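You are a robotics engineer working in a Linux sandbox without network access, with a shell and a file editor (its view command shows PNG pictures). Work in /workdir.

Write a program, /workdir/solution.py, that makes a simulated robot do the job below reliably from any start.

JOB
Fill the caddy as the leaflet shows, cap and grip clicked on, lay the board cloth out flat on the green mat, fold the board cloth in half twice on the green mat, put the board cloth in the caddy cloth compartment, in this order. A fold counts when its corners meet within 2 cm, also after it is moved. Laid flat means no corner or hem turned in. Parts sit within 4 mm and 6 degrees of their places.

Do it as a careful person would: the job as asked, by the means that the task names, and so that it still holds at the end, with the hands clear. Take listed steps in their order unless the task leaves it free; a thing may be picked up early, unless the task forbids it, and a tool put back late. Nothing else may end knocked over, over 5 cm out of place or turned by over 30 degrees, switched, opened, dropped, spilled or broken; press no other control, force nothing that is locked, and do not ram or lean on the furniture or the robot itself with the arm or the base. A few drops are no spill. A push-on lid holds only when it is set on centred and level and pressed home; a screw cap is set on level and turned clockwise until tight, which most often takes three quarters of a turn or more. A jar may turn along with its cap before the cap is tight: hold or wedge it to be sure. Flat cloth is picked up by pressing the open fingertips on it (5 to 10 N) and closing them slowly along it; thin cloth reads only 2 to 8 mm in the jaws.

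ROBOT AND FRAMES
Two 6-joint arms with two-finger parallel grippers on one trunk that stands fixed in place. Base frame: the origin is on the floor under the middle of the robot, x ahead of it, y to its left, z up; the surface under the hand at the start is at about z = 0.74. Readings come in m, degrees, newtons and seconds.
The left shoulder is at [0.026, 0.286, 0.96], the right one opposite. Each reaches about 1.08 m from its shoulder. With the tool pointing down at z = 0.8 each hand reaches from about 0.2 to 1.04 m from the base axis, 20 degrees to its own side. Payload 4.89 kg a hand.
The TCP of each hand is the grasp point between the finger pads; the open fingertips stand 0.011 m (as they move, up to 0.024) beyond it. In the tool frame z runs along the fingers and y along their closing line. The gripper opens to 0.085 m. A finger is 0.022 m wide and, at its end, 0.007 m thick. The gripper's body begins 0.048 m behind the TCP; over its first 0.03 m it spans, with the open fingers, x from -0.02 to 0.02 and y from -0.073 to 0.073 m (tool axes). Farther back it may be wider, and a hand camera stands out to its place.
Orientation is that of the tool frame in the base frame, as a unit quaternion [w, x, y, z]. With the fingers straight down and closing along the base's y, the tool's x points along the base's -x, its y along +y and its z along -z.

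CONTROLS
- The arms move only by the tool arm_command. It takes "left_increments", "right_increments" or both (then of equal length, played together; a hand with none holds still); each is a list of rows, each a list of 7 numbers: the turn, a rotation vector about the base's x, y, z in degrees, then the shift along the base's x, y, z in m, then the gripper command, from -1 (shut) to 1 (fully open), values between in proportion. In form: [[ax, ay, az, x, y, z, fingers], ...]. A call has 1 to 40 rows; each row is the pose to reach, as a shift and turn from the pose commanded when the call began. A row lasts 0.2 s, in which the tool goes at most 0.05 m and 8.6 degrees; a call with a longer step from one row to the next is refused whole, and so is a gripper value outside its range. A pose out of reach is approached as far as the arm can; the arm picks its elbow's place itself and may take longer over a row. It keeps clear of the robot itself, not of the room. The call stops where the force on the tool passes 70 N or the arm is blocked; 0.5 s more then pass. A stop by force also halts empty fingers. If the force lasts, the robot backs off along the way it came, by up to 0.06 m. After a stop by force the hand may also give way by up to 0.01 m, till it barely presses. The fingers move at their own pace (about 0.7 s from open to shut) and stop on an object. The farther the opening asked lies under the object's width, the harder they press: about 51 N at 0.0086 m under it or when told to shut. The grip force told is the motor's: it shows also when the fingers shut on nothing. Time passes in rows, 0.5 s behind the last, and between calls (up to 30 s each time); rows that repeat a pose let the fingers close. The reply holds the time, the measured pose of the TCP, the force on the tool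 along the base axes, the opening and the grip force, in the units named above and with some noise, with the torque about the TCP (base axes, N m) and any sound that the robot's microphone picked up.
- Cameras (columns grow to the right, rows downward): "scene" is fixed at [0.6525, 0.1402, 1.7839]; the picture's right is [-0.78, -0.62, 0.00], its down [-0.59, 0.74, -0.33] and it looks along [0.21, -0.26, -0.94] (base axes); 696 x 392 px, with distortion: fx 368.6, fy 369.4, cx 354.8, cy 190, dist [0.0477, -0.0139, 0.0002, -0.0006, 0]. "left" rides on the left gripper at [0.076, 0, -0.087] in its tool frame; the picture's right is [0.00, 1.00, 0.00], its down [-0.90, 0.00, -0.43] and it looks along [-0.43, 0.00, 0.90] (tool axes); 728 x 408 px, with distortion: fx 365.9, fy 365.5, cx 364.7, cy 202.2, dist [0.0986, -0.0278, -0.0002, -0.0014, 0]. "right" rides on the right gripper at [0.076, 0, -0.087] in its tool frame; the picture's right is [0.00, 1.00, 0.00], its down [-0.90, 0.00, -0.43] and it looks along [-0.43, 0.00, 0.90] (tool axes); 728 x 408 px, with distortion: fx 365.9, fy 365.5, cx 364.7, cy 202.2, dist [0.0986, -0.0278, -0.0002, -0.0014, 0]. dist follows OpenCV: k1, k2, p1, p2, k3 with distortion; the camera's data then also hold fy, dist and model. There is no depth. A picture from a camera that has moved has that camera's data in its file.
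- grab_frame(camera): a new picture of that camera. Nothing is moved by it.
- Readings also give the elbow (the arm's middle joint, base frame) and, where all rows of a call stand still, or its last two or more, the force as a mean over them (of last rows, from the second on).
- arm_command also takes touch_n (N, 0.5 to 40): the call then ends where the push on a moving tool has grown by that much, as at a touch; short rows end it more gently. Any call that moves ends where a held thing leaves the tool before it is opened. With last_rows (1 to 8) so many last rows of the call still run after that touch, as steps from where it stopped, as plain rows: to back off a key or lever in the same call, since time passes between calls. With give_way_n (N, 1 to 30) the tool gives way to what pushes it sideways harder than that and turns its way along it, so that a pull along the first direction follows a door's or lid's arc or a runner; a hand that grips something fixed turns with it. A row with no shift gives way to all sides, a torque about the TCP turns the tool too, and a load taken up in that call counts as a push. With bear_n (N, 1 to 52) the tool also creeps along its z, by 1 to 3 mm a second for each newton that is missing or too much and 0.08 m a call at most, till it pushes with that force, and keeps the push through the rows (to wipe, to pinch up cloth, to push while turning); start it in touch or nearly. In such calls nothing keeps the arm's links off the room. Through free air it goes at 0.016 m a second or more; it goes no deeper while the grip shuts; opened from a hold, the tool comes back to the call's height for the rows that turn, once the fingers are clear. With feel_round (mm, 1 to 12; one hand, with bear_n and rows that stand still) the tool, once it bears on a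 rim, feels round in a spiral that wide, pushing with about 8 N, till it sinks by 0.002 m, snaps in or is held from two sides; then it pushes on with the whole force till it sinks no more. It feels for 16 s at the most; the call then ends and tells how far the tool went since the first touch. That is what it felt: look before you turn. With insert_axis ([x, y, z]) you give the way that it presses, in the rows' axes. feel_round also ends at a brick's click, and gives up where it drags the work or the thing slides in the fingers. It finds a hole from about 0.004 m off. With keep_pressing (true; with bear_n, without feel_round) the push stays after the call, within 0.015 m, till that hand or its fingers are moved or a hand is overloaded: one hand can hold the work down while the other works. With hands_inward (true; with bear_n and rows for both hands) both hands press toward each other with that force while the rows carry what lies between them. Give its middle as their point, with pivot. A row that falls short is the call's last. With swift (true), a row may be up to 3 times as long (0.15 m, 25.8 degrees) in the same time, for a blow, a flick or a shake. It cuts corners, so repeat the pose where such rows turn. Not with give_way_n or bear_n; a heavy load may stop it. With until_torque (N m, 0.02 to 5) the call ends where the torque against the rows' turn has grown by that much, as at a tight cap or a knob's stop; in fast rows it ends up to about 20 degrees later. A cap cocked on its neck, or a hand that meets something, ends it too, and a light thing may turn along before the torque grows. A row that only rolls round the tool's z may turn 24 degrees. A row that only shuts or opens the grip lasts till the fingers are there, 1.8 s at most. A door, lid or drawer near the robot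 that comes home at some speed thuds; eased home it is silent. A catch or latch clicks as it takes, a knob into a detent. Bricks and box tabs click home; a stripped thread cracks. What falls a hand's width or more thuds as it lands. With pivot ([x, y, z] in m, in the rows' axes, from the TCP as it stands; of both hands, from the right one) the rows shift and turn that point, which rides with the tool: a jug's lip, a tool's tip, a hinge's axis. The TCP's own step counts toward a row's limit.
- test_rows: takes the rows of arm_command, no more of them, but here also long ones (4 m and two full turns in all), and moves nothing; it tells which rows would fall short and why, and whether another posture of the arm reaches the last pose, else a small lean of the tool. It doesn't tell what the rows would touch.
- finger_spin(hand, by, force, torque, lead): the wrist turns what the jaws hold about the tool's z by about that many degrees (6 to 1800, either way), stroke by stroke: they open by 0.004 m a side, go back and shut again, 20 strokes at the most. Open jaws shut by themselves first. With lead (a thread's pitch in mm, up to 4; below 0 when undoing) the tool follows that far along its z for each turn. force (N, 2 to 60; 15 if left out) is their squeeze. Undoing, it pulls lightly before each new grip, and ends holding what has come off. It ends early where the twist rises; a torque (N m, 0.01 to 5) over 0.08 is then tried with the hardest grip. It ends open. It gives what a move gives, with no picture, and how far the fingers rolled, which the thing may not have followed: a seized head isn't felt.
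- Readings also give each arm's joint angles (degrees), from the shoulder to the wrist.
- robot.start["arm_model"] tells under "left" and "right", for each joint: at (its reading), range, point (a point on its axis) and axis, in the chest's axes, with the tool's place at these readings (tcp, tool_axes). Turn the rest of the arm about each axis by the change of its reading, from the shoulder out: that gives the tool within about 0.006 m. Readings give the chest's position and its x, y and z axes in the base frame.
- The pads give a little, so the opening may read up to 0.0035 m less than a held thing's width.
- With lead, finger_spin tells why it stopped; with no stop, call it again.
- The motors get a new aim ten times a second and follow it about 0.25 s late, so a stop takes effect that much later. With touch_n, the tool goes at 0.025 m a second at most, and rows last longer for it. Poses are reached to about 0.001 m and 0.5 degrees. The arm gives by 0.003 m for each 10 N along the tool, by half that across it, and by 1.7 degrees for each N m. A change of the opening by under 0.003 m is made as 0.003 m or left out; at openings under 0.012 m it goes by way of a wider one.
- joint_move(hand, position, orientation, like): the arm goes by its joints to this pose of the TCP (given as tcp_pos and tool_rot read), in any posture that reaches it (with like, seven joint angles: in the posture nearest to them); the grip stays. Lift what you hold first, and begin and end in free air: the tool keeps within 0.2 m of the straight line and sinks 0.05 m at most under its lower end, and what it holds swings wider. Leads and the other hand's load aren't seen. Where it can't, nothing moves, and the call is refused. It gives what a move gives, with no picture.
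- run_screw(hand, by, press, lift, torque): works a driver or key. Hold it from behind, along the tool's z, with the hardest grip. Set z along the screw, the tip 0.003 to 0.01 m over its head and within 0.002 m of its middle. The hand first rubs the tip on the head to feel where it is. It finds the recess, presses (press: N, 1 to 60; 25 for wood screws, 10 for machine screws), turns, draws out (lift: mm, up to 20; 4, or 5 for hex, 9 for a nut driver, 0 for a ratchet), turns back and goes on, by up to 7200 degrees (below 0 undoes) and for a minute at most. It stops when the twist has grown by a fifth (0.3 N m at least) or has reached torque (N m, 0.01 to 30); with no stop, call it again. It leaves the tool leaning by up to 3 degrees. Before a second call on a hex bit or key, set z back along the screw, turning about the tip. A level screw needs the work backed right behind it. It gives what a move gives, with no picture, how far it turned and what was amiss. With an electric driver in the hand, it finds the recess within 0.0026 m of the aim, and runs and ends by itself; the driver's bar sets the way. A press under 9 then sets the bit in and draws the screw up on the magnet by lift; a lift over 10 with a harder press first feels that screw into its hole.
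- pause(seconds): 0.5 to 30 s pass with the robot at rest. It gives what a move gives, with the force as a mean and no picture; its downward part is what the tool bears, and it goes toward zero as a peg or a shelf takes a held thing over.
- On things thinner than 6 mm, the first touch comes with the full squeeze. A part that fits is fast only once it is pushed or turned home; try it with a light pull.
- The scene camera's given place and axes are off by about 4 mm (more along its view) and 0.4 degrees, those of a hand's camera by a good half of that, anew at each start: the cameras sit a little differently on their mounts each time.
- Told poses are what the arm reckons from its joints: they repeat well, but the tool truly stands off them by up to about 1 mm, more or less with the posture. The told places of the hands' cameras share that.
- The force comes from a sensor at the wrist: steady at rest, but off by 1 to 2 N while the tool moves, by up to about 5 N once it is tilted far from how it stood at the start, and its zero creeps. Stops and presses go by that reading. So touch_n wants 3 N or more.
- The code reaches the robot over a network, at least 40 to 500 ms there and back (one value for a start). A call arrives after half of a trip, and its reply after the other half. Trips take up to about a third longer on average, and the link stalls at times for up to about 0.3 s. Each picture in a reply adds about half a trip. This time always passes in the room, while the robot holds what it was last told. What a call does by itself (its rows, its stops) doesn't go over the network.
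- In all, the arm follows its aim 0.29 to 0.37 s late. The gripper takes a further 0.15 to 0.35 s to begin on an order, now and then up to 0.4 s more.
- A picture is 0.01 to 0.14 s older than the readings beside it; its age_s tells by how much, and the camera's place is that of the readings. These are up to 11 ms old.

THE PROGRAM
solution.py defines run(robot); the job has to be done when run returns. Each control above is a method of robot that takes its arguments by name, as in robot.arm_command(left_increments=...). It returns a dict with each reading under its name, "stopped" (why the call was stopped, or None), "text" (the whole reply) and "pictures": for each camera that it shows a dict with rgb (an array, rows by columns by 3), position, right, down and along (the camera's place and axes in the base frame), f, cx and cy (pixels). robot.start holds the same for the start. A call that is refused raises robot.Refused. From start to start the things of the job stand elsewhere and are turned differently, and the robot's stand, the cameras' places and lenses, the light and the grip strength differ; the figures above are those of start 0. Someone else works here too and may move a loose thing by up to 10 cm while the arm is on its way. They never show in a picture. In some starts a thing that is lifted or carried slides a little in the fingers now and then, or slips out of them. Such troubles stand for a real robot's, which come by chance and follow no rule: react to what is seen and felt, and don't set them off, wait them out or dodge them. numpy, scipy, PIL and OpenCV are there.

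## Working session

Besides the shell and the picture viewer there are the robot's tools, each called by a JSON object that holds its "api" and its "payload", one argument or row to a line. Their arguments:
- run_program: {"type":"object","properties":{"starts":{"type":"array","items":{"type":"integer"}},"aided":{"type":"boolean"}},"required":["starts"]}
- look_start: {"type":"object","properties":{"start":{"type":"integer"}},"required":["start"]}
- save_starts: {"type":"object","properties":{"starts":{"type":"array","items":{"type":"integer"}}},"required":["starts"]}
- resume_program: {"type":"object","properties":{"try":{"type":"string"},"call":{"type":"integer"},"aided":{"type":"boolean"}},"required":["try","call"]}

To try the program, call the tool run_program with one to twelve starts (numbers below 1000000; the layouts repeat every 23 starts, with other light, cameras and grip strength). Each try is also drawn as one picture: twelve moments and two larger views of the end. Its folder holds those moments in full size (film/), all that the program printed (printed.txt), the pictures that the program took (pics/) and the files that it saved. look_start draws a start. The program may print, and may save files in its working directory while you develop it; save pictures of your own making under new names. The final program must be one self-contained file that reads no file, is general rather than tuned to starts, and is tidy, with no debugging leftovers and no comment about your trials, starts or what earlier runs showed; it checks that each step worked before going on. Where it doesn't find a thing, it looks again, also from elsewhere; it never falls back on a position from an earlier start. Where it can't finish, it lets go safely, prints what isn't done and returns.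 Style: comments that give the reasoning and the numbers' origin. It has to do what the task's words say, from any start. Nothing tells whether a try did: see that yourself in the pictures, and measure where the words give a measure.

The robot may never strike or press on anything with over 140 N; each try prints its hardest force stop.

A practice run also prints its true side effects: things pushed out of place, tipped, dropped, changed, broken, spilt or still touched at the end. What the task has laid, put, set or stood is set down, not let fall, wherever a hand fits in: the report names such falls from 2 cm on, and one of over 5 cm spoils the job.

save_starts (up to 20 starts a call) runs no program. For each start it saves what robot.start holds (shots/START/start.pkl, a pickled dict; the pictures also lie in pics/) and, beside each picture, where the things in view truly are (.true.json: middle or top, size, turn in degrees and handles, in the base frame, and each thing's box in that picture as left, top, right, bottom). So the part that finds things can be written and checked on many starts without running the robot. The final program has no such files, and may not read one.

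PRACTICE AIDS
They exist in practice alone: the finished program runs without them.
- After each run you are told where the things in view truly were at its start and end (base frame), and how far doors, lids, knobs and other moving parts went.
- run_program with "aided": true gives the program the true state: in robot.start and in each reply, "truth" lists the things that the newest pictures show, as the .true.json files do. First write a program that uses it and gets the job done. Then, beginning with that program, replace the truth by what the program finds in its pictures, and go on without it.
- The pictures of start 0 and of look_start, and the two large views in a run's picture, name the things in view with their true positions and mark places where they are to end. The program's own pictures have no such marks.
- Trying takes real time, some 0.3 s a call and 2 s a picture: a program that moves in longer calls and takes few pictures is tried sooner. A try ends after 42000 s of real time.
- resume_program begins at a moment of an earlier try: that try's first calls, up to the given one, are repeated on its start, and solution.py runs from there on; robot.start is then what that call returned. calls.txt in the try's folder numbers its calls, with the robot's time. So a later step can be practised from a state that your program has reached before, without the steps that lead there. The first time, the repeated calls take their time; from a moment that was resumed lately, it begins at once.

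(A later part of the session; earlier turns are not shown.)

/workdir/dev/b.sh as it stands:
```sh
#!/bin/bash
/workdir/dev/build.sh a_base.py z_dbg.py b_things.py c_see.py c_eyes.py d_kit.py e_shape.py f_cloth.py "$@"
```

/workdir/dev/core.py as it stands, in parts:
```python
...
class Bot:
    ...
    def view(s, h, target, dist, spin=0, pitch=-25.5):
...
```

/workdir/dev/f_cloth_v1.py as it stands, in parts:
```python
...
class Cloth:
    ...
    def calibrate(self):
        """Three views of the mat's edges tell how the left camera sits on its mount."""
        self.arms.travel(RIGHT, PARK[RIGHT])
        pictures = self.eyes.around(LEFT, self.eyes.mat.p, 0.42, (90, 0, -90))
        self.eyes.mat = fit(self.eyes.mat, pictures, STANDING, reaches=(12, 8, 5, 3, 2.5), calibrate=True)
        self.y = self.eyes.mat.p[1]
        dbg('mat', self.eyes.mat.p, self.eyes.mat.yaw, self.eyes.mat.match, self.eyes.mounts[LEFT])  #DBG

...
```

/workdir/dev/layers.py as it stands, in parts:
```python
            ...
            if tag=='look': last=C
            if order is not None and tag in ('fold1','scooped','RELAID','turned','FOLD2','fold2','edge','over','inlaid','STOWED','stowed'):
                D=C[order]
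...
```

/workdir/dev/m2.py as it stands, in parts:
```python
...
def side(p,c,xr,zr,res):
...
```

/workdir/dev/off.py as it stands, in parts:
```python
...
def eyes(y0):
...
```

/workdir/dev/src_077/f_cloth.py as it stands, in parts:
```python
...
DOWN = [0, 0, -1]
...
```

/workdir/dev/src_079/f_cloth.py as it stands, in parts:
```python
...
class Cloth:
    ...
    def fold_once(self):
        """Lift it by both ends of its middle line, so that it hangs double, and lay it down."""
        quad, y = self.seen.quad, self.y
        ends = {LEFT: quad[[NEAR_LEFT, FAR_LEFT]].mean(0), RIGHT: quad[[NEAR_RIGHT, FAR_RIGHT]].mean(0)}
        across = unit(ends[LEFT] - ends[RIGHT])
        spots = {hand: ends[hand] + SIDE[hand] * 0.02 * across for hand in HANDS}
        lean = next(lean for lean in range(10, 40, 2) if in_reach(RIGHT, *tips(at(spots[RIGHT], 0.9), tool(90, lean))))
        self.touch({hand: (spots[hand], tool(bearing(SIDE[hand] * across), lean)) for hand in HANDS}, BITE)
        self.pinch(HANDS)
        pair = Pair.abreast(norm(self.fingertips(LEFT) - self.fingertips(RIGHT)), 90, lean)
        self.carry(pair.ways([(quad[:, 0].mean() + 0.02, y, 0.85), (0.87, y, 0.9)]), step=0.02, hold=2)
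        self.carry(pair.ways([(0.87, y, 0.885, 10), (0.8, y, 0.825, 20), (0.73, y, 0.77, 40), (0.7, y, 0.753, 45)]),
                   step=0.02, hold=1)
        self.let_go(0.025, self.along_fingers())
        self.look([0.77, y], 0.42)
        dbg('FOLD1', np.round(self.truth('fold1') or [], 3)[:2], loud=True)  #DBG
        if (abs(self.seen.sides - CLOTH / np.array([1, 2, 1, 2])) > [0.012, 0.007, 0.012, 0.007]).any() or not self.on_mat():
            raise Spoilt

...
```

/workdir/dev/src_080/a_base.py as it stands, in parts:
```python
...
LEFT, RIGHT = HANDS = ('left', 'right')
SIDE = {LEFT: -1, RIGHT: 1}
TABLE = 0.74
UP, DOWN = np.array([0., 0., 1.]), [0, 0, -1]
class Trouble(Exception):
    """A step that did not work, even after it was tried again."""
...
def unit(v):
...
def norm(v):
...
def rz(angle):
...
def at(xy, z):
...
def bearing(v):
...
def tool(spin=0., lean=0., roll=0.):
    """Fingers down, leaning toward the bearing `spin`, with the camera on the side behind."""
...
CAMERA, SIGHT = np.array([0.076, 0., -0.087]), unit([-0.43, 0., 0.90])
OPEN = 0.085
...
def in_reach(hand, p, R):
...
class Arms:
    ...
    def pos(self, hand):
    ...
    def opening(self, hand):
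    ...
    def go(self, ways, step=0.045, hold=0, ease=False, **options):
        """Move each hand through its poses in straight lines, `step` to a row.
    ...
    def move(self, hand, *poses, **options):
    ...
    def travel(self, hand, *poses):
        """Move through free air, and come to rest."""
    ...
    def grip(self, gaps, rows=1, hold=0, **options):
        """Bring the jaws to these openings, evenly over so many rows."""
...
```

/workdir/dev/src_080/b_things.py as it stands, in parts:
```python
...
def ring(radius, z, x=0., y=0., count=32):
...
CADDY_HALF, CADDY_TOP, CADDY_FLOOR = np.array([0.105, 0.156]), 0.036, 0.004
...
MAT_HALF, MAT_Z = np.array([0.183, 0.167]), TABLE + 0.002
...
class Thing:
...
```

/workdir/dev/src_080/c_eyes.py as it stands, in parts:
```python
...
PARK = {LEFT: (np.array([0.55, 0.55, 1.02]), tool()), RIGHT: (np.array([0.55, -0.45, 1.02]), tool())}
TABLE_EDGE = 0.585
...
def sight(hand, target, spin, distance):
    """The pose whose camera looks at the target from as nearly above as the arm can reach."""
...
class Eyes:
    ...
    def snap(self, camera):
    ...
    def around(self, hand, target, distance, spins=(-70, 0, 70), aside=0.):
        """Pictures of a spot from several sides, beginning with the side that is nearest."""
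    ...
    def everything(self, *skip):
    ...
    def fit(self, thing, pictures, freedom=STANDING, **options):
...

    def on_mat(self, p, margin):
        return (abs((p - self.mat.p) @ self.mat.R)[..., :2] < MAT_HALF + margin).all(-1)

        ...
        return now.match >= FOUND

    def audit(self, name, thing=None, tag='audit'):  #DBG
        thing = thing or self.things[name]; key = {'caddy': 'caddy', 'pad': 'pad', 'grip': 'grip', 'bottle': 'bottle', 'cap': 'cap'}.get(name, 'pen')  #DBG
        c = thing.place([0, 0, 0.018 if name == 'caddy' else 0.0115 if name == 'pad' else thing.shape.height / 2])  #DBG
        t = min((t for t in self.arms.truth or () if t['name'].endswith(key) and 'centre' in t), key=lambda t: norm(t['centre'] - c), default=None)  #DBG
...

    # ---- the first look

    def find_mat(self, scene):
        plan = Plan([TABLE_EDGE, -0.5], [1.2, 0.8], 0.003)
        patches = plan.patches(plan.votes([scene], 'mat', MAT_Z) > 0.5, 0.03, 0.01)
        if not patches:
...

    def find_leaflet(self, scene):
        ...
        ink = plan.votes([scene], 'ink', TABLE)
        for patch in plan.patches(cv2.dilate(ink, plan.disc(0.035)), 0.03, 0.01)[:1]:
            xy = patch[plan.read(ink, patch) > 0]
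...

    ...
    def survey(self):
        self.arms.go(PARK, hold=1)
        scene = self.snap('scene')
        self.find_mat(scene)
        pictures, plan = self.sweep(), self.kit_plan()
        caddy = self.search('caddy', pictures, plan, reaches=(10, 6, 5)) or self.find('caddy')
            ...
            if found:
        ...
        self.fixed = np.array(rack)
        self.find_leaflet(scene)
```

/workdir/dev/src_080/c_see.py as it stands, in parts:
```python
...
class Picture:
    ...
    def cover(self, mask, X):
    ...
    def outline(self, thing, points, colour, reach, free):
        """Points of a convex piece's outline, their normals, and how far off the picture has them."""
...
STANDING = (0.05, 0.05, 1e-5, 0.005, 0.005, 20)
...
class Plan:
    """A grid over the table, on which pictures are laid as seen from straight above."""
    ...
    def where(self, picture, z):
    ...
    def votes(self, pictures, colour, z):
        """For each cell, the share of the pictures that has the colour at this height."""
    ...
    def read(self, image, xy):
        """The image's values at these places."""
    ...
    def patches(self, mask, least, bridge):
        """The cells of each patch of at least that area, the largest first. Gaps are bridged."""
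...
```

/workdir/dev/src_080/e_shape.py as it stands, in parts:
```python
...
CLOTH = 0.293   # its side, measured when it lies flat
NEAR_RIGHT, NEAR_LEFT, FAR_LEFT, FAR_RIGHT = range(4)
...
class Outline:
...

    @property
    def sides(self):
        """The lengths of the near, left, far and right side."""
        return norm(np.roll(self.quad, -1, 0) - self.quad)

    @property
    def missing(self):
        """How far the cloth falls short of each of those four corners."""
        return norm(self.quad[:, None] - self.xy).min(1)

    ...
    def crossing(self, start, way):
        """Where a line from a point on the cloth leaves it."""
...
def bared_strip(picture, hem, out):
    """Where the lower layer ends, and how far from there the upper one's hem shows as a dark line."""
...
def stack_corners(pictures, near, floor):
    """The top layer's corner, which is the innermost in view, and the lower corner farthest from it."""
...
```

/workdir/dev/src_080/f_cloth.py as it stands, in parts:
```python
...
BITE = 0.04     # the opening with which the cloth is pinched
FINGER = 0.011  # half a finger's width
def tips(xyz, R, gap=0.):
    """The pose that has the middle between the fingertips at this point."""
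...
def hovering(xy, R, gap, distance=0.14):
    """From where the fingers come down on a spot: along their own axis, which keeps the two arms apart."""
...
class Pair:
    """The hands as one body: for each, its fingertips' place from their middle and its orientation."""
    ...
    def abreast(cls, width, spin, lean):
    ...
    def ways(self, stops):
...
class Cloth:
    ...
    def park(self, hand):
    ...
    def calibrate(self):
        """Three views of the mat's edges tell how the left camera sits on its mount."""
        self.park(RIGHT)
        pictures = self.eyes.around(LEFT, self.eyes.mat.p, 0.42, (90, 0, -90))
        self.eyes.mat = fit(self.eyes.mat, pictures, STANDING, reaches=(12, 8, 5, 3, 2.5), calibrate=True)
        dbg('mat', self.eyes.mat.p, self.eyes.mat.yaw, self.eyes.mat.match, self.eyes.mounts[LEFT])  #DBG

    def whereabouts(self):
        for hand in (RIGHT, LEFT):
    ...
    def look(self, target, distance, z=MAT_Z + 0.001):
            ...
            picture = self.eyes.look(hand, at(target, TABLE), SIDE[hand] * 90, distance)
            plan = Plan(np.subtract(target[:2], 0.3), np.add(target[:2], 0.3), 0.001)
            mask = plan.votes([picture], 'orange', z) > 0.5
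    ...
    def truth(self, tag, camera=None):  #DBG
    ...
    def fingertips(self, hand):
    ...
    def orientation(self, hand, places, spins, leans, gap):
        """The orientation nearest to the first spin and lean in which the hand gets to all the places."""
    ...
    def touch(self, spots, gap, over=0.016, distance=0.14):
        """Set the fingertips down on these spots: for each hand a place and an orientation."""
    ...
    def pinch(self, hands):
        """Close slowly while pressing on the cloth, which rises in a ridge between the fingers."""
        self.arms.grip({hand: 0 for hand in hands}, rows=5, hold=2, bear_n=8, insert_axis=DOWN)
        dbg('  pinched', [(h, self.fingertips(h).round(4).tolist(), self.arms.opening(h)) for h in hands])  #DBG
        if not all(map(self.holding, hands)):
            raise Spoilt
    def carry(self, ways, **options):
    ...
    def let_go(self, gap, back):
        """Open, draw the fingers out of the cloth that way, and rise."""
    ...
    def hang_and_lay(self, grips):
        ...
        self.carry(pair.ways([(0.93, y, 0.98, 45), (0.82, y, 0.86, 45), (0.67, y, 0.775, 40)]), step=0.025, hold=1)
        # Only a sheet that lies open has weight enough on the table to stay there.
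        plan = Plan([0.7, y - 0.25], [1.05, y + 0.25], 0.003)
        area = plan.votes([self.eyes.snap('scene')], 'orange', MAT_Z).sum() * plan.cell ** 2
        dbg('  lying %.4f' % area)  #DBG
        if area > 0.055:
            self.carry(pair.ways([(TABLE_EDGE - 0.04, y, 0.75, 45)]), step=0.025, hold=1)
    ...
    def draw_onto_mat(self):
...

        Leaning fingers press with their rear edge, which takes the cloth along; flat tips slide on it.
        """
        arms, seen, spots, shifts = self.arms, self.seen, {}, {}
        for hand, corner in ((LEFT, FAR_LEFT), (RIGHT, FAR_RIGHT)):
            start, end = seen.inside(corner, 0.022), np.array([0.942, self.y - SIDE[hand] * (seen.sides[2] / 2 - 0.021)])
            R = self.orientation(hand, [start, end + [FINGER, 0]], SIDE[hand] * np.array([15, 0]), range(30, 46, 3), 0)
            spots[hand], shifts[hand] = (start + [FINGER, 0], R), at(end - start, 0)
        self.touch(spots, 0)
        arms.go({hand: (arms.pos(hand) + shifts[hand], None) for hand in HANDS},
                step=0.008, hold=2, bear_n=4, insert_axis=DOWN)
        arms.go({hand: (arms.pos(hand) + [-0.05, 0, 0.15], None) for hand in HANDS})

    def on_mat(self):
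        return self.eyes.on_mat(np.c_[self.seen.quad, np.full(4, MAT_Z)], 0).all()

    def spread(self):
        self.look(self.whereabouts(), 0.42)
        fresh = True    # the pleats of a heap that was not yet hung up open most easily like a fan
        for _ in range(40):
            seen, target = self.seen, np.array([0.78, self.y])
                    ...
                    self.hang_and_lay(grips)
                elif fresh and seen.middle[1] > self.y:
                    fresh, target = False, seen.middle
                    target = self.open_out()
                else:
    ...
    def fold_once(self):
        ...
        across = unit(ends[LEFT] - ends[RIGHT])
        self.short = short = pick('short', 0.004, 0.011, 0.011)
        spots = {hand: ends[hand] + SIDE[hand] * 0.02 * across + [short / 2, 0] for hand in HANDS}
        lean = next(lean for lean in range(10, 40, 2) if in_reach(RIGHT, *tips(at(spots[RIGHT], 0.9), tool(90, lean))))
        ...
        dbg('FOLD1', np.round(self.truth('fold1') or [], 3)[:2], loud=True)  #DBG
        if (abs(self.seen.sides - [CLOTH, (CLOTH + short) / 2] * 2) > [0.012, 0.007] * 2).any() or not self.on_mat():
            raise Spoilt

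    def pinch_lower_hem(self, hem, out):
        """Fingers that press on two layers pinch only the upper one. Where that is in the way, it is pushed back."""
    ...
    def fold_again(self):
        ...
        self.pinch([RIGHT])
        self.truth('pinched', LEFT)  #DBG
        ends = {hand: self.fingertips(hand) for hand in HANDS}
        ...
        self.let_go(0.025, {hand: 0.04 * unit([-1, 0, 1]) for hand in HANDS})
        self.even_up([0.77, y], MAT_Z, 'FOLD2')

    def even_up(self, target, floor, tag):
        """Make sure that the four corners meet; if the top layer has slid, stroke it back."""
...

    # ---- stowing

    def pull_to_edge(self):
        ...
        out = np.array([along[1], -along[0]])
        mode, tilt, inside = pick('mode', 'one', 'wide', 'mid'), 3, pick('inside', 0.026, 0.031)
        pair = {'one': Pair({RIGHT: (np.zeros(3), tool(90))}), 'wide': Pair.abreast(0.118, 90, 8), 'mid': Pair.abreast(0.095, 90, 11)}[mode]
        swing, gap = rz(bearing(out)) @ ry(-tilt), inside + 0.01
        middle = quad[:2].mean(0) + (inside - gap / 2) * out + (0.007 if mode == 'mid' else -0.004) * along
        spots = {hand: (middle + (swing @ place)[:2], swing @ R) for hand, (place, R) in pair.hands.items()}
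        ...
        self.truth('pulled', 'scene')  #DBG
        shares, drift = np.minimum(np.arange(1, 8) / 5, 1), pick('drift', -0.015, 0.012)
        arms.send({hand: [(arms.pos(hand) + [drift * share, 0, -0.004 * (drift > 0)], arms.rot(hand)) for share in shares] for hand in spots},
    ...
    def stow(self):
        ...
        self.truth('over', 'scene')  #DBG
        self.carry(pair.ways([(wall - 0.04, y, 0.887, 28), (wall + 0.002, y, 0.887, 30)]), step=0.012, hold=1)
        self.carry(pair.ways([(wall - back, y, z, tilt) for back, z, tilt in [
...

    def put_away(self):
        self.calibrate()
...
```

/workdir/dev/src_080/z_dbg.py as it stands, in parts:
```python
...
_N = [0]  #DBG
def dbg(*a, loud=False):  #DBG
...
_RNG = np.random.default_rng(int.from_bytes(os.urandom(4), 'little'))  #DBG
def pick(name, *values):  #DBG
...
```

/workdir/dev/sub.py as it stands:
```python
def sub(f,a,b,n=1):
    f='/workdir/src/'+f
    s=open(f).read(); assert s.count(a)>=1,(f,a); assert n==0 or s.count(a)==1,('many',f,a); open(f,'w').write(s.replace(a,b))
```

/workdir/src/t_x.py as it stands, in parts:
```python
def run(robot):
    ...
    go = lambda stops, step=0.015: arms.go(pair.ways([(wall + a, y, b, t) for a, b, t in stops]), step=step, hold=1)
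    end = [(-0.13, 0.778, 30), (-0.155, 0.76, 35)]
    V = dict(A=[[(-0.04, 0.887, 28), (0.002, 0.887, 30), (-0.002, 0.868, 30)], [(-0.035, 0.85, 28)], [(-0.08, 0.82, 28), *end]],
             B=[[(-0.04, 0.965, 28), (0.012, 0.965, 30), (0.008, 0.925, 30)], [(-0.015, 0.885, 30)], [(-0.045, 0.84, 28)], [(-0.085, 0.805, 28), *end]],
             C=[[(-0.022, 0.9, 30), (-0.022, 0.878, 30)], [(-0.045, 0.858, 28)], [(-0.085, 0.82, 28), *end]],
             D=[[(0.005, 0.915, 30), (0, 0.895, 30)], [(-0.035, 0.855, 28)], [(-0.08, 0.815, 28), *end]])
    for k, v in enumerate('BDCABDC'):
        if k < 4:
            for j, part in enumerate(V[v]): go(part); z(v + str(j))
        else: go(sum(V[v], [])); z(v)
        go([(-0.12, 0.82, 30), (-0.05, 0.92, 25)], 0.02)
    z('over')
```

```bash
cd /workdir; sed -n 330,529p src/d_kit.py
```

```text
                self.carry((p + way, R), (p + (depth + 0.025) * UP, R), step=0.03, hold=1)
                if eyes.check('caddy', eyes.snap(RIGHT)) and norm(self.seat(name)[0].p - goal.p) < 0.004:
                    return R, way
                self.carry((p + way, R))
                eyes.find('caddy')
            dbg('MOVED caddy', loud=True)  #DBG
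        raise Trouble('the caddy does not keep still')

    def insert(self):
        """Put the held part into its seat. False, with the part still held, if it has to be taken anew."""
        arms, name = self.arms, self.eyes.load.name
        over = self.hover()
        if over is None:
            return False
        (R, way), (goal, depth) = over, self.seat(name)
        p = goal.p - R @ self.eyes.load.p

        def high():
            return arms.pos(RIGHT)[2] - p[2]

        arms.heard = ''
        self.carry((p + (depth + 0.012) * UP, R), step=0.02)
        self.carry((p - 0.004 * UP, R), touch_n=4, hold=1)
        dbg('  touch', name, arms.pos(RIGHT) - p, arms.force(RIGHT))  #DBG
        if name == 'pad':
            if high() > 0.0035:
                self.tap_round(p, R, high())
        elif high() > min(depth - 0.004, 0.007):    # it stands on a rim
            for width in (3, 7):
                arms.send({RIGHT: [arms.pose(RIGHT)] * 3}, bear_n=8, feel_round=width, insert_axis=DOWN)
                dbg('  felt', name, width, arms.pos(RIGHT) - p, arms.force(RIGHT), arms.opening(RIGHT), loud=width > 3)  #DBG
                if high() < (0.0075 if name in UNDER else 0.014):   # the rest it sinks when let go
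                    break
            else:   # it has come askew in the jaws
                self.carry((arms.pos(RIGHT) + 0.02 * UP, R), (p + way, R), step=0.03)
                return False
        if name in UNDER:
            arms.grip({RIGHT: 0}, hold=1)   # the hardest grip, or the jaws slide down the part
            self.press()
            dbg('  CLICK', name, self.snapped(), arms.pos(RIGHT) - p, loud=not self.snapped())  #DBG
        else:
            arms.shift(RIGHT, arms.force(RIGHT) * 0.0003)   # the arm gives 0.3 mm a newton
        self.let_go(way)
        self.things[name] = goal
        return True

    def tap_round(self, p, R, high):
        """Try the pad a little to each side until it sinks; felt round, it would drag the caddy.

        The recess is 5 mm deep and leaves it 1 to 1.2 mm a side.
        """
        sides = grid([0, -1, 1], [0, -1, 1])[[1, 2, 3, 6, 4, 5, 7, 8]]
        for side in [*(0.0015 * sides), *(0.003 * sides[:4]), (0, 0)]:
            q = p + self.things['caddy'].R @ at(side, 0)
            self.carry((at(self.arms.pos(RIGHT), p[2] + high + 0.003), R), (q + (high + 0.003) * UP, R))
            self.carry((q - 0.004 * UP, R), touch_n=4, hold=1)
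            dbg('  tap', side, self.arms.pos(RIGHT) - p, loud=True)  #DBG
            if self.arms.pos(RIGHT)[2] - p[2] < high - 0.0025:
                break

    def turned_like(self, goal, R):
        """The hand's orientations near R that hold the load as its goal lies."""
        load = self.eyes.load
        return goal.R @ rz([0, 180]) @ load.R.T if load.shape.length else [R]

    def in_place(self, name):
        """Whether a part sits in its seat; from then on the caddy carries it."""
        part, goal, caddy = self.things[name], self.seat(name)[0], self.things['caddy']
        askew = abs(wrap(part.yaw - goal.yaw, 180)) if part.shape.length else 0
        # All but the pad are held to a millimetre by their holes, if they are in them at all.
        if norm(part.p - goal.p) > (0.003 if name == 'pad' else 0.007) or part.R[2, 2] < np.cos(np.radians(5)) or askew > 5:
            return False
        if name in UNDER and not self.snapped():
            dbg('NO SNAP', name, loud=True)  #DBG
            self.press_on_top(name)
            if not self.snapped():
                return False
        del self.things[name]
        caddy.contents = (*caddy.contents, goal.into(caddy.p, caddy.R))
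        return True

    def fit(self, name):
        eyes = self.eyes
        self.arms.heard = ''
        for _ in range(7):
            try:
                if not (self.take(name) and self.insert()):
                    self.set_down()
                    continue
                picture = eyes.snap(RIGHT)
                if eyes.check(name, picture, if_hidden=False) and eyes.check('caddy', picture) and self.in_place(name):
                    return
                dbg('NOT IN PLACE', name, loud=True)  #DBG
            except Slipped:
                dbg('SLIPPED', name, self.arms.last['time'], self.arms.pos(RIGHT), loud=True)  #DBG
                self.rise()
            eyes.find(name, also=[self.seat(name)[0]])
            dbg('   found', name, self.things[name].p, self.things[name].R[2, 2], loud=True)  #DBG
            if self.in_place(name):
                return
        raise Trouble(f'the {name} is not in its place')

    # ---- the caddy

    def slide_caddy(self, stops):
        """Hold the compartment's wall and slide the caddy through these (x, y, yaw)."""
        arms, eyes, caddy = self.arms, self.eyes, self.things['caddy']
        holds = [(caddy.place([x, y, 0.037]), spin) for x, y, spin in
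                 [(-0.1025, -0.02, 90), (0.1025, -0.02, 90), (-0.1025, -0.09, 90), (0.1025, -0.09, 90),
                  (0, -0.1535, 0)]]
        P = np.array([p for p, _ in holds for _ in range(14)])
        R = np.array([tool(caddy.yaw + spin + flip, lean) for _, spin in holds
                      for flip in (0, 180) for lean in (0, -10, 10, -20, 20, -30, 30)])
        cost = 100 * (1 + R[:, 2, 2]) + 30 * norm(P - caddy.p)
        poses, start = [], np.array([*caddy.p[:2], caddy.yaw])
        for stop in stops:
            stop = np.array([*stop[:2], start[2] + wrap(stop[2] - start[2])])
            count = int(max(norm(stop[:2] - start[:2]) / 0.02, abs(stop[2] - start[2]) / 6)) + 1
            poses += [start + (stop - start) * k / count for k in range(1, count + 1)]
            start = stop
        moved = [(at(s, caddy.p[2]) + (P - caddy.p) @ rz(s[2] - caddy.yaw).T, rz(s[2] - caddy.yaw) @ R)
                 for s in poses]
        rolls = np.array([posture(RIGHT, *pose)[1] for pose in [(P, R), *moved]])
        fine = np.all([in_reach(RIGHT, *pose) for pose in moved], 0) & (abs(np.diff(rolls, axis=0)).max(0) < 90)
        found = fine.any() and choose(RIGHT, P[fine], R[fine], cost[fine], 0.03, eyes.obstacles('caddy'))
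        if not found:
            raise Trouble('there is no hold on the caddy')
        k, way = np.flatnonzero(fine)[found[0]], found[1]
        self.travel((P[k] + way, R[k]), 0.03)
        arms.move(RIGHT, (P[k] + 0.03 * UP, R[k]), step=0.035)
        held = arms.move(RIGHT, (P[k], R[k]), touch_n=6)
        if held:
            arms.grip({RIGHT: 0}, rows=2, hold=2)
            dbg('wall', arms.opening(RIGHT), arms.force(RIGHT), arms.pos(RIGHT) - P[k])  #DBG
            # The wall is 5 mm thick, and pulls sideways only if it is not where it was seen.
            held = 0.002 < arms.opening(RIGHT) < 0.007
        if held:
            arms.send({RIGHT: [(p[k], r[k]) for p, r in moved + moved[-1:]]})
            dbg('slid', arms.force(RIGHT), arms.torque(RIGHT))  #DBG
            self.things['caddy'] = caddy.into(P[k], R[k]).out_of(*arms.pose(RIGHT))
        arms.grip({RIGHT: 0.03}, hold=1)
        p = arms.pos(RIGHT)
        arms.move(RIGHT, (p + 0.03 * UP, None), (p + [-0.02, 0, 0.155], None))
        self.see_caddy()

    def see_caddy(self):
        """Look at the block from the compartment's side, where the pens hide least of it."""
        caddy = self.things['caddy']
        self.arms.gap[RIGHT] = OPEN
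        picture = self.eyes.look(RIGHT, caddy.place([0, 0.12, CADDY_TOP]), np.clip(wrap(caddy.yaw + 90), -90, 90), 0.3)
        if not self.eyes.check('caddy', picture):
            self.eyes.find('caddy')

    def draw_caddy_near(self):
        """Slide the caddy, past the loose parts, until an upright hand reaches its block."""
        caddy = self.things['caddy']
        others = self.eyes.obstacles('caddy', *(thing.name for thing in caddy.contents))
        now = min(room_between(caddy.balls(), others), 0.012) - 0.002
        best = None
        for by in grid(np.arange(-0.16, 0.01, 0.02), np.arange(-0.1, 0.11, 0.02), [0]):
            far = [norm((caddy.place(spot) + by - BASE[RIGHT])[:2]) - limit for spot, limit in
                   [(RECESS, 0.87), (BOTTLE_HOLE, 0.87), (PEN_HOLES[0], 0.935), (PEN_HOLES[3], 0.935)]]
            cost = norm(by) + 10 * max(0, *far)
            # Its middle stays well on the table.
            if caddy.p[0] + by[0] > 0.7 and (best is None or cost < best[0]) and all(
                    room_between(caddy.balls() + [*(by * share), 0], others) > now
                    for share in (0.25, 0.5, 0.75, 1)):
                best = (cost, by)
        if best and norm(best[1]) > 0.005:
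            self.slide_caddy([(*(caddy.p + best[1])[:2], caddy.yaw)])

    def fill(self):
        self.draw_caddy_near()
        order = ['pad', 'grip', 'bottle', 'cap', *self.eyes.dots]
        while order:
            name = order[0]
            plan = self.plan_take(self.things[name])
            if plan is None or plan[4] < 0.004:
                # Pens that box a part in have to go first.
                name = min((pen for pen in order if pen in PENS), default=name,
                           key=lambda pen: norm(self.things[pen].p - self.things[name].p))
                dbg('boxed in', order[0], loud=True)  #DBG
            self.fit(name)
            order.remove(name)

    def park_caddy(self):
        """Slide the caddy off the mat and turn its compartment toward the robot."""
        y = self.eyes.mat.p[1]
        # Any farther right than -0.3, the left hand would not reach into the compartment.
        goal, free = (0.755, max(y - 0.4, -0.3), -90), (0.73, y - 0.365)     # there it can turn without touching
        for _ in range(5):
            caddy = self.things['caddy']
            off = wrap(goal[2] - caddy.yaw)
            if norm(caddy.p[:2] - goal[:2]) < 0.008 and abs(off) < 2.5:
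                return
            yaw = caddy.yaw + np.clip(off, -100, 100)   # the wrist cannot follow a half turn
            stops = [(free[0], caddy.p[1], caddy.yaw), (*free, caddy.yaw), (*free, yaw)] if abs(off) > 6 else [
                (goal[0], caddy.p[1], yaw)]
            self.slide_caddy(stops + [goal] * int(abs(off) <= 100))
        raise Trouble('the caddy is not off the mat')
```

```bash
cd /workdir/dev; python3 - <<'E'
from sub import sub
import re
def cut(f,a,b,new):
    p='/workdir/src/'+f; s=open(p).read(); i=s.index(a); j=s.index(b,i); open(p,'w').write(s[:i]+new+s[j:])
cut('c_eyes.py','    def find_mat','        for patch in plan.patches(cv2.dilate(ink','''    # The scene camera may stand so low, or so far aside, that little is seen by it.

    def find_mat(self):
        plan = Plan([TABLE_EDGE, -0.6], [1.2, 0.8], 0.003)
        for y in (0.15, 0.4, -0.05):
            picture = self.look(LEFT, np.array([0.85, y, TABLE]), 0, 0.5)
            for patch in plan.patches(plan.votes([picture], 'mat', MAT_Z) > 0.5, 0.02, 0.01)[:1]:
                # The caddy may hide much of its right side, so the guess goes by the left and far edges.
                corner = np.percentile(patch, 99.5, axis=0)
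                self.mat = fit(Thing('mat', at(corner - MAT_HALF, MAT_Z)), [picture], STANDING, reaches=(14, 8, 5, 3))
                dbg('first mat', self.mat.p, self.mat.yaw, self.mat.match, corner - MAT_HALF)  #DBG
                return
        raise Trouble('the mat is nowhere to be seen')

    def find_leaflet(self):
        """Its print gives the line on which the leaflet stands; from there it leans back by 35 degrees."""
        picture = self.look(RIGHT, self.mat.p + [0.22, -0.2, 0], 0, 0.48)
        plan = Plan(self.mat.p[:2] + [MAT_HALF[0] + 0.01, -0.7], [1.3, self.mat.p[1] + 0.4], 0.004)
        for thing in self.everything():
            balls = thing.balls()[:, None]
            picture.cover(picture.free, np.vstack(balls[..., :3] + (balls[..., 3:] + 0.015) * ring(1, 0, count=8)))
        ink = plan.votes([picture], 'ink', TABLE)
''')
sub('c_eyes.py','''    # ---- the first look

    # The scene''','''    # ---- the first look
    # The scene''')
sub('c_eyes.py','''        self.arms.go(PARK, hold=1)
        scene = self.snap('scene')
        self.find_mat(scene)
''','''        self.arms.travel(RIGHT, PARK[RIGHT])
        self.find_mat()
        self.arms.travel(LEFT, PARK[LEFT])
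''')
sub('c_eyes.py','self.find_leaflet(scene)','self.find_leaflet()')
F='f_cloth.py'
sub(F,'''        self.park(RIGHT)
        pictures = self.eyes.around(LEFT''','''        self.park(RIGHT)
        self.eyes.find_mat()
        pictures = self.eyes.around(LEFT''')
cut(F,'    def whereabouts','            plan = Plan(np.subtract','''    def view(self, target, distance):
        """The hand that is nearer to the target, and its picture from above; the other keeps out of the way."""
        hand, other = (LEFT, RIGHT) if target[1] > self.y - 0.12 else (RIGHT, LEFT)
        self.park(other)
        self.arms.gap[hand] = OPEN
        return hand, self.eyes.look(hand, at(target, TABLE), SIDE[hand] * 90, distance)

    def whereabouts(self):
        plan = Plan([TABLE_EDGE - 0.05, self.y - 0.7], [1.15, self.y + 0.8], 0.004)
        for y in (0.2, -0.1, -0.4, 0.5):
            _, picture = self.view([0.8, self.y + y], 0.52)
            for patch in plan.patches(plan.votes([picture], 'orange', MAT_Z) > 0.5, 0.004, 0.01):
                return patch.mean(0)
        raise Trouble('the cloth is nowhere to be seen')

    def look(self, target, distance, z=MAT_Z + 0.001):
        """Get the cloth's whole outline. Returns the hand that saw it."""
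        for _ in range(5):
            hand, picture = self.view(target, distance)
''')
cut(F,"        self.arms.grip({hand: 0 for hand in hands}, rows=5","        if not all(map(self.holding, hands))",'''        for rows, force in ((5, 8), (3, 4)):    # weak jaws stick on the mat until the push is eased
            self.arms.grip({hand: 0 for hand in hands}, rows=rows, hold=2, bear_n=force, insert_axis=DOWN)
            dbg('  pinched', [(h, self.fingertips(h).round(4).tolist(), self.arms.opening(h)) for h in hands])  #DBG
            if max(map(self.arms.opening, hands)) < 0.0045:
                break
''')
sub(F,'''        # Only a sheet that lies open has weight enough on the table to stay there.
''','''        # Only a sheet that lies open, or did so before, has weight enough on the table to stay there.
''')
sub(F,"        if area > 0.055:","        if area > 0.055 or (self.seen.area > 0.062 and 0.22 < width < 0.28):")
cut(F,"        Leaning fingers press with their rear edge","    def on_mat",'''        Leaning fingers press with their rear edge, which takes the cloth along; flat tips slide on it.
        Then they glide on over the corners' tips, which may have curled up.
        """
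        arms, seen, spots, shifts = self.arms, self.seen, {}, {}
        for hand, corner in ((LEFT, FAR_LEFT), (RIGHT, FAR_RIGHT)):
            start, end = seen.inside(corner, 0.026), np.array([0.938, self.y - SIDE[hand] * (seen.sides[2] / 2 - 0.025)])
            R = self.orientation(hand, [start, end + [FINGER + 0.022, 0]], SIDE[hand] * np.array([15, 0]), range(30, 46, 3), 0)
            spots[hand], shifts[hand] = (start + [FINGER, 0], R), at(end - start, 0)
        self.touch(spots, 0)
        arms.go({hand: (arms.pos(hand) + shifts[hand], None) for hand in HANDS},
                step=0.008, hold=2, bear_n=4, insert_axis=DOWN)
        self.truth('drawn', 'scene')  #DBG
        arms.go({hand: [(arms.pos(hand) + [out, -SIDE[hand] * out, up], None)
                        for out, up in ((0, 0.004), (0, 0.004), (0.02, 0.004), (0.02, 0))] for hand in HANDS}, step=0.006, hold=2)
        self.truth('ironed', 'scene')  #DBG
        arms.go({hand: [(arms.pos(hand) + 0.03 * UP, None), (arms.pos(hand) + [-0.05, 0, 0.15], None)] for hand in HANDS})

''')
sub(F,'''        self.look(self.whereabouts(), 0.42)
        fresh = True    # the pleats of a heap that was not yet hung up open most easily like a fan
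        for _ in range(40):''','''        self.look(self.whereabouts() if self.seen is None else [0.78, self.y], 0.45)
        for _ in range(50):''')
sub(F,'''                elif fresh and seen.middle[1] > self.y:
                    fresh, target = False, seen.middle
''','''                elif not self.tried and seen.middle[1] > self.y:
                    target = seen.middle
''')
sub(F,'''        self.short = short = pick('short', 0.004, 0.011, 0.011)
''','')
sub(F," * across + [short / 2, 0] for"," * across for")
sub(F,"[CLOTH, (CLOTH + short) / 2] * 2) > [0.012, 0.007] * 2)","[CLOTH, 0.148] * 2) > [0.012, 0.007] * 2)")
cut(F,'    def pinch_lower_hem',"        self.truth('pinched', LEFT)",'''    def pinch_middle_line(self, hem, crease, out):
        """Pinch the lower layer's hem with the left hand, and the crease with the right one.

        Fingers that press on two layers pinch only the upper one, so the right hand holds that back
        while the left one comes down. Drawn back by no more than 1 cm, it returns by itself.
        """
        arms, upright, gap = self.arms, tool(bearing(-out), -3), 0.036
        arms.gap.update({LEFT: BITE, RIGHT: gap})
        arms.travel(LEFT, hovering(hem, upright, BITE), tips(at(hem + 0.005 * out, MAT_Z + 0.013), upright, BITE))
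        # The right hand comes in low, because its wrist would meet the left one on the way down.
        R = tool(bearing(out), 33)
        arms.travel(RIGHT, hovering(crease - 0.02 * out - [0, 0.1], R, gap), hovering(crease + 0.01 * out, R, gap, 0.05))
        self.touch({RIGHT: (crease + 0.055 * out, R)}, gap, over=0.02, distance=0.035)
        for tries_left in (3, 2, 1, 0):
            hem, strip = bared_strip(self.eyes.snap(LEFT), hem, out)
            dbg('  strip', hem, strip); self.truth('held')  #DBG
            if strip > 0.0065:
                break
            if not tries_left:
                raise Spoilt
            arms.shift(RIGHT, at(max(strip - 0.008, -0.005) * out, 0), step=0.003, hold=2,
                       bear_n=4, insert_axis=DOWN, keep_pressing=True)
        xy = hem + (FINGER - 0.0055) * out
        arms.move(LEFT, tips(at(xy, MAT_Z + 0.01), upright, BITE))
        arms.move(LEFT, tips(at(xy, TABLE - 0.005), upright, BITE), touch_n=4)
        arms.shift(RIGHT, at(0.002 * out, 0), bear_n=4, insert_axis=DOWN)
        arms.shift(RIGHT, 0.025 * UP)
        self.pinch([LEFT])
        self.touch({RIGHT: (crease + 0.021 * out, tool(bearing(out), 25))}, gap, over=0.02, distance=0.035)
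        self.pinch([RIGHT])

    def fold_again(self):
        """Lift it by both ends of its short middle line, turn it, and lay it down."""
        arms, quad = self.arms, self.seen.quad
        middle, out = quad.mean(0), unit(quad[2:].mean(0) - quad[:2].mean(0))
        self.pinch_middle_line(self.seen.crossing(middle, out), self.seen.crossing(middle, -out), out)
''')
cut(F,"        self.even_up([0.77, y], MAT_Z, 'FOLD2')","    # ---- stowing",'''        for strokes_left in (2, 1, 0):
            top, shift = self.inspect([0.77, y], MAT_Z, 'FOLD2')
            if shift is None:
                return
            if not strokes_left or norm(shift) > 0.03:
                raise Spoilt
            self.stroke(top[:2] - [0.012, 0.014], shift)

    def inspect(self, target, floor, tag):
        """Where the folded cloth's top corner is, and how far it has to go; None, if all four corners meet."""
        hand = self.look(target, 0.3, floor + 0.004)
        seen = self.seen
        d = self.truth(tag)  #DBG
        if seen.area > 0.0245 or (abs(seen.sides - 0.148) > 0.025).any():
            dbg(tag, 'gross', loud=True)  #DBG
            raise Spoilt
        # From beyond the corner the camera looks into the gaps between the layers.
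        pictures = [self.eyes.look(hand, at(seen.quad[FAR_LEFT] + beyond, TABLE), 135, 0.3) for beyond in (0.03, 0.12)]
        top, lower = stack_corners(pictures, seen.quad[FAR_LEFT], floor)
        dbg('VIEW', _N[0] - 1, hand, floor, seen.quad[FAR_LEFT])  #DBG
        dbg(tag, '%.0f' % self.arms.last['time'], 'est %.0f' % (1000 * norm(top - lower)), ((top - lower) * 1000).round().astype(int), (1000 * seen.spans).round().astype(int), 'true %.0f' % (1000 * d[-1]) if d else '', loud=True)  #DBG
        # A corner that is hidden under the others has taken its cloth along, which sticks out opposite.
        # Laid true, the stack measures 0.151 by 0.148.
        excess = seen.spans - [0.151, 0.148]
        if norm(top - lower) < 0.016 and excess.max() < 0.0062:
            return top, None
        inside = (lower - top)[:2] - [0.002, 0.005]     # the outer layers are that much shorter
        return top, np.where(inside > 0.006, inside, -np.maximum(excess, 0))

    def stroke(self, xy, shift):
        """Smooth the top layer at this spot, and take it along by so much; the mat holds the bottom one."""
        arms, spot, R = self.arms, xy + [FINGER, 0], tool(0, 15)
        arms.travel(LEFT, hovering(spot, R, OPEN, 0.2))
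        self.touch({LEFT: (spot, R)}, 0, over=0.025)
        arms.shift(LEFT, at(shift, 0), step=0.004, hold=2, bear_n=4, insert_axis=DOWN)
        arms.travel(LEFT, (arms.pos(LEFT) + 0.03 * UP, None), hovering(spot, R, 0, 0.2))

''')
sub('e_shape.py','''    @property
    def missing''','''    @property
    def spans(self):
        """Its full depth on the left, and its full width on the far side."""
        x, y = ((self.xy - self.middle) @ rz(bearing(self.quad[NEAR_LEFT] - self.quad[NEAR_RIGHT]) - 90)[:2, :2]).T
        return np.array([np.ptp(x[y > 0.02]), np.ptp(y[x > 0])])

    @property
    def missing''')
sub(F,"pick('mode', 'one', 'wide', 'mid'), 3, pick('inside', 0.026, 0.031)","pick('mode', 'one', 'wide'), 3, 0.026")
sub(F,", 'mid': Pair.abreast(0.095, 90, 11)}","}")
sub(F,"(0.007 if mode == 'mid' else -0.004) * along","-0.004 * along")
sub(F,"pick('drift', -0.015, 0.012)","-0.012")
cut(F,"        self.carry(pair.ways([(wall - 0.04, y, 0.887","    def put_away",'''        end = [(-0.13, 0.778, 30), (-0.155, 0.76, 35)]
        V = dict(A=[(-0.04, 0.887, 28), (0.002, 0.887, 30), (0.002, 0.887, 30), (-0.002, 0.868, 30), (-0.035, 0.85, 28), (-0.08, 0.82, 28), *end],
                 B=[(-0.04, 0.965, 28), (0.012, 0.965, 30), (0.008, 0.925, 30), (-0.015, 0.885, 30), (-0.045, 0.84, 28), (-0.085, 0.805, 28), *end],
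                 C=[(-0.022, 0.9, 30), (-0.022, 0.878, 30), (-0.045, 0.858, 28), (-0.085, 0.82, 28), *end],
                 D=[(0.003, 0.918, 30), (0.003, 0.918, 30), (0, 0.895, 30), (-0.035, 0.855, 28), (-0.08, 0.815, 28), *end])
        for k, v in enumerate(_RNG.permutation(list(V))):
            if k: self.carry(pair.ways([(wall - 0.12, y, 0.82, 30), (wall - 0.05, y, 0.92, 25)]), step=0.02, hold=2)
            self.carry(pair.ways([(wall + a, y, z, tilt) for a, z, tilt in V[v]]), step=0.013, hold=1)
            self.truth('lay' + v, 'scene')  #DBG
        self.let_go(0.018, {hand: np.array([-0.018, 0, 0.034]) for hand in HANDS})
        if self.inspect([x, y], TABLE + CADDY_FLOOR, 'STOWED')[1] is not None:
            raise Spoilt

''')
E
sed -i "s/'RELAID',/'layA','layB','layC','layD',/" layers.py
grep -n "def settle" -A8 ../src/f_cloth.py; ./b.sh g_run.py; python3 - <<'E'
from off import *
for y in (0.15,0.4,-0.05):
    p,R=sight(LEFT,np.array([.85,y,TABLE]),0,.5); print(p.round(3),R[:,2].round(2),in_reach(LEFT,p,R),(p+R@CAMERA).round(2))
for y0 in (.008,.208):
    p,R=sight(RIGHT,np.array([1.055,y0-.2,TABLE]),0,.48); print(p.round(3),R[:,2].round(2),in_reach(RIGHT,p,R),(p+R@CAMERA).round(2))
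    e=eyes(y0); c=Cloth(None,e,None)
    for hand in HANDS: print(c.orientation(hand,[np.array([.971,y0-SIDE[hand]*.12])],SIDE[hand]*np.array([15,0]),range(30,46,3),0)[:,2])
    for y in (.2,-.1,-.4,.5):
        h=LEFT if y>-.12 else RIGHT; p,R=sight(h,np.array([.8,y0+y,TABLE]),SIDE[h]*90,.52); print('  ',p.round(2),in_reach(h,p,R))
E
```

```text
403:    def settle(self):
404-        try:
405-            self.lay_down(trailing=True)
406-        except Spoilt:      # the other hand lost it too
407-            self.lay_down(trailing=False)
408-
409-    # ---- folding
410-
411-    def fold_once(self):
2268 ../solution.py
[0.794 0.183 1.129] [-0.1  -0.08 -0.99] True [0.73 0.19 1.22]
[0.789 0.403 1.13 ] [-0.09 -0.01 -1.  ] True [0.72 0.4  1.22]
[0.775 0.02  1.121] [-0.05 -0.17 -0.98] True [0.7  0.04 1.21]
[ 0.91  -0.235  1.083] [ 0.16  0.11 -0.98] True [ 0.82 -0.25  1.16]
[ 0.483  -0.1294 -0.866 ]
[ 0.483   0.1294 -0.866 ]
   [0.77 0.18 1.15] True
   [ 0.68 -0.05  1.14] True
   [ 0.8  -0.35  1.15] True
   [0.8  0.47 1.15] True
[ 0.894 -0.079  1.067] [ 0.21  0.24 -0.95] True [ 0.8  -0.1   1.13]
[ 0.483  -0.1294 -0.866 ]
[ 0.5678  0.1521 -0.809 ]
   [0.8  0.37 1.15] True
   [0.73 0.09 1.15] True
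   [ 0.77 -0.16  1.15] True
   [0.8  0.67 1.15] True
```

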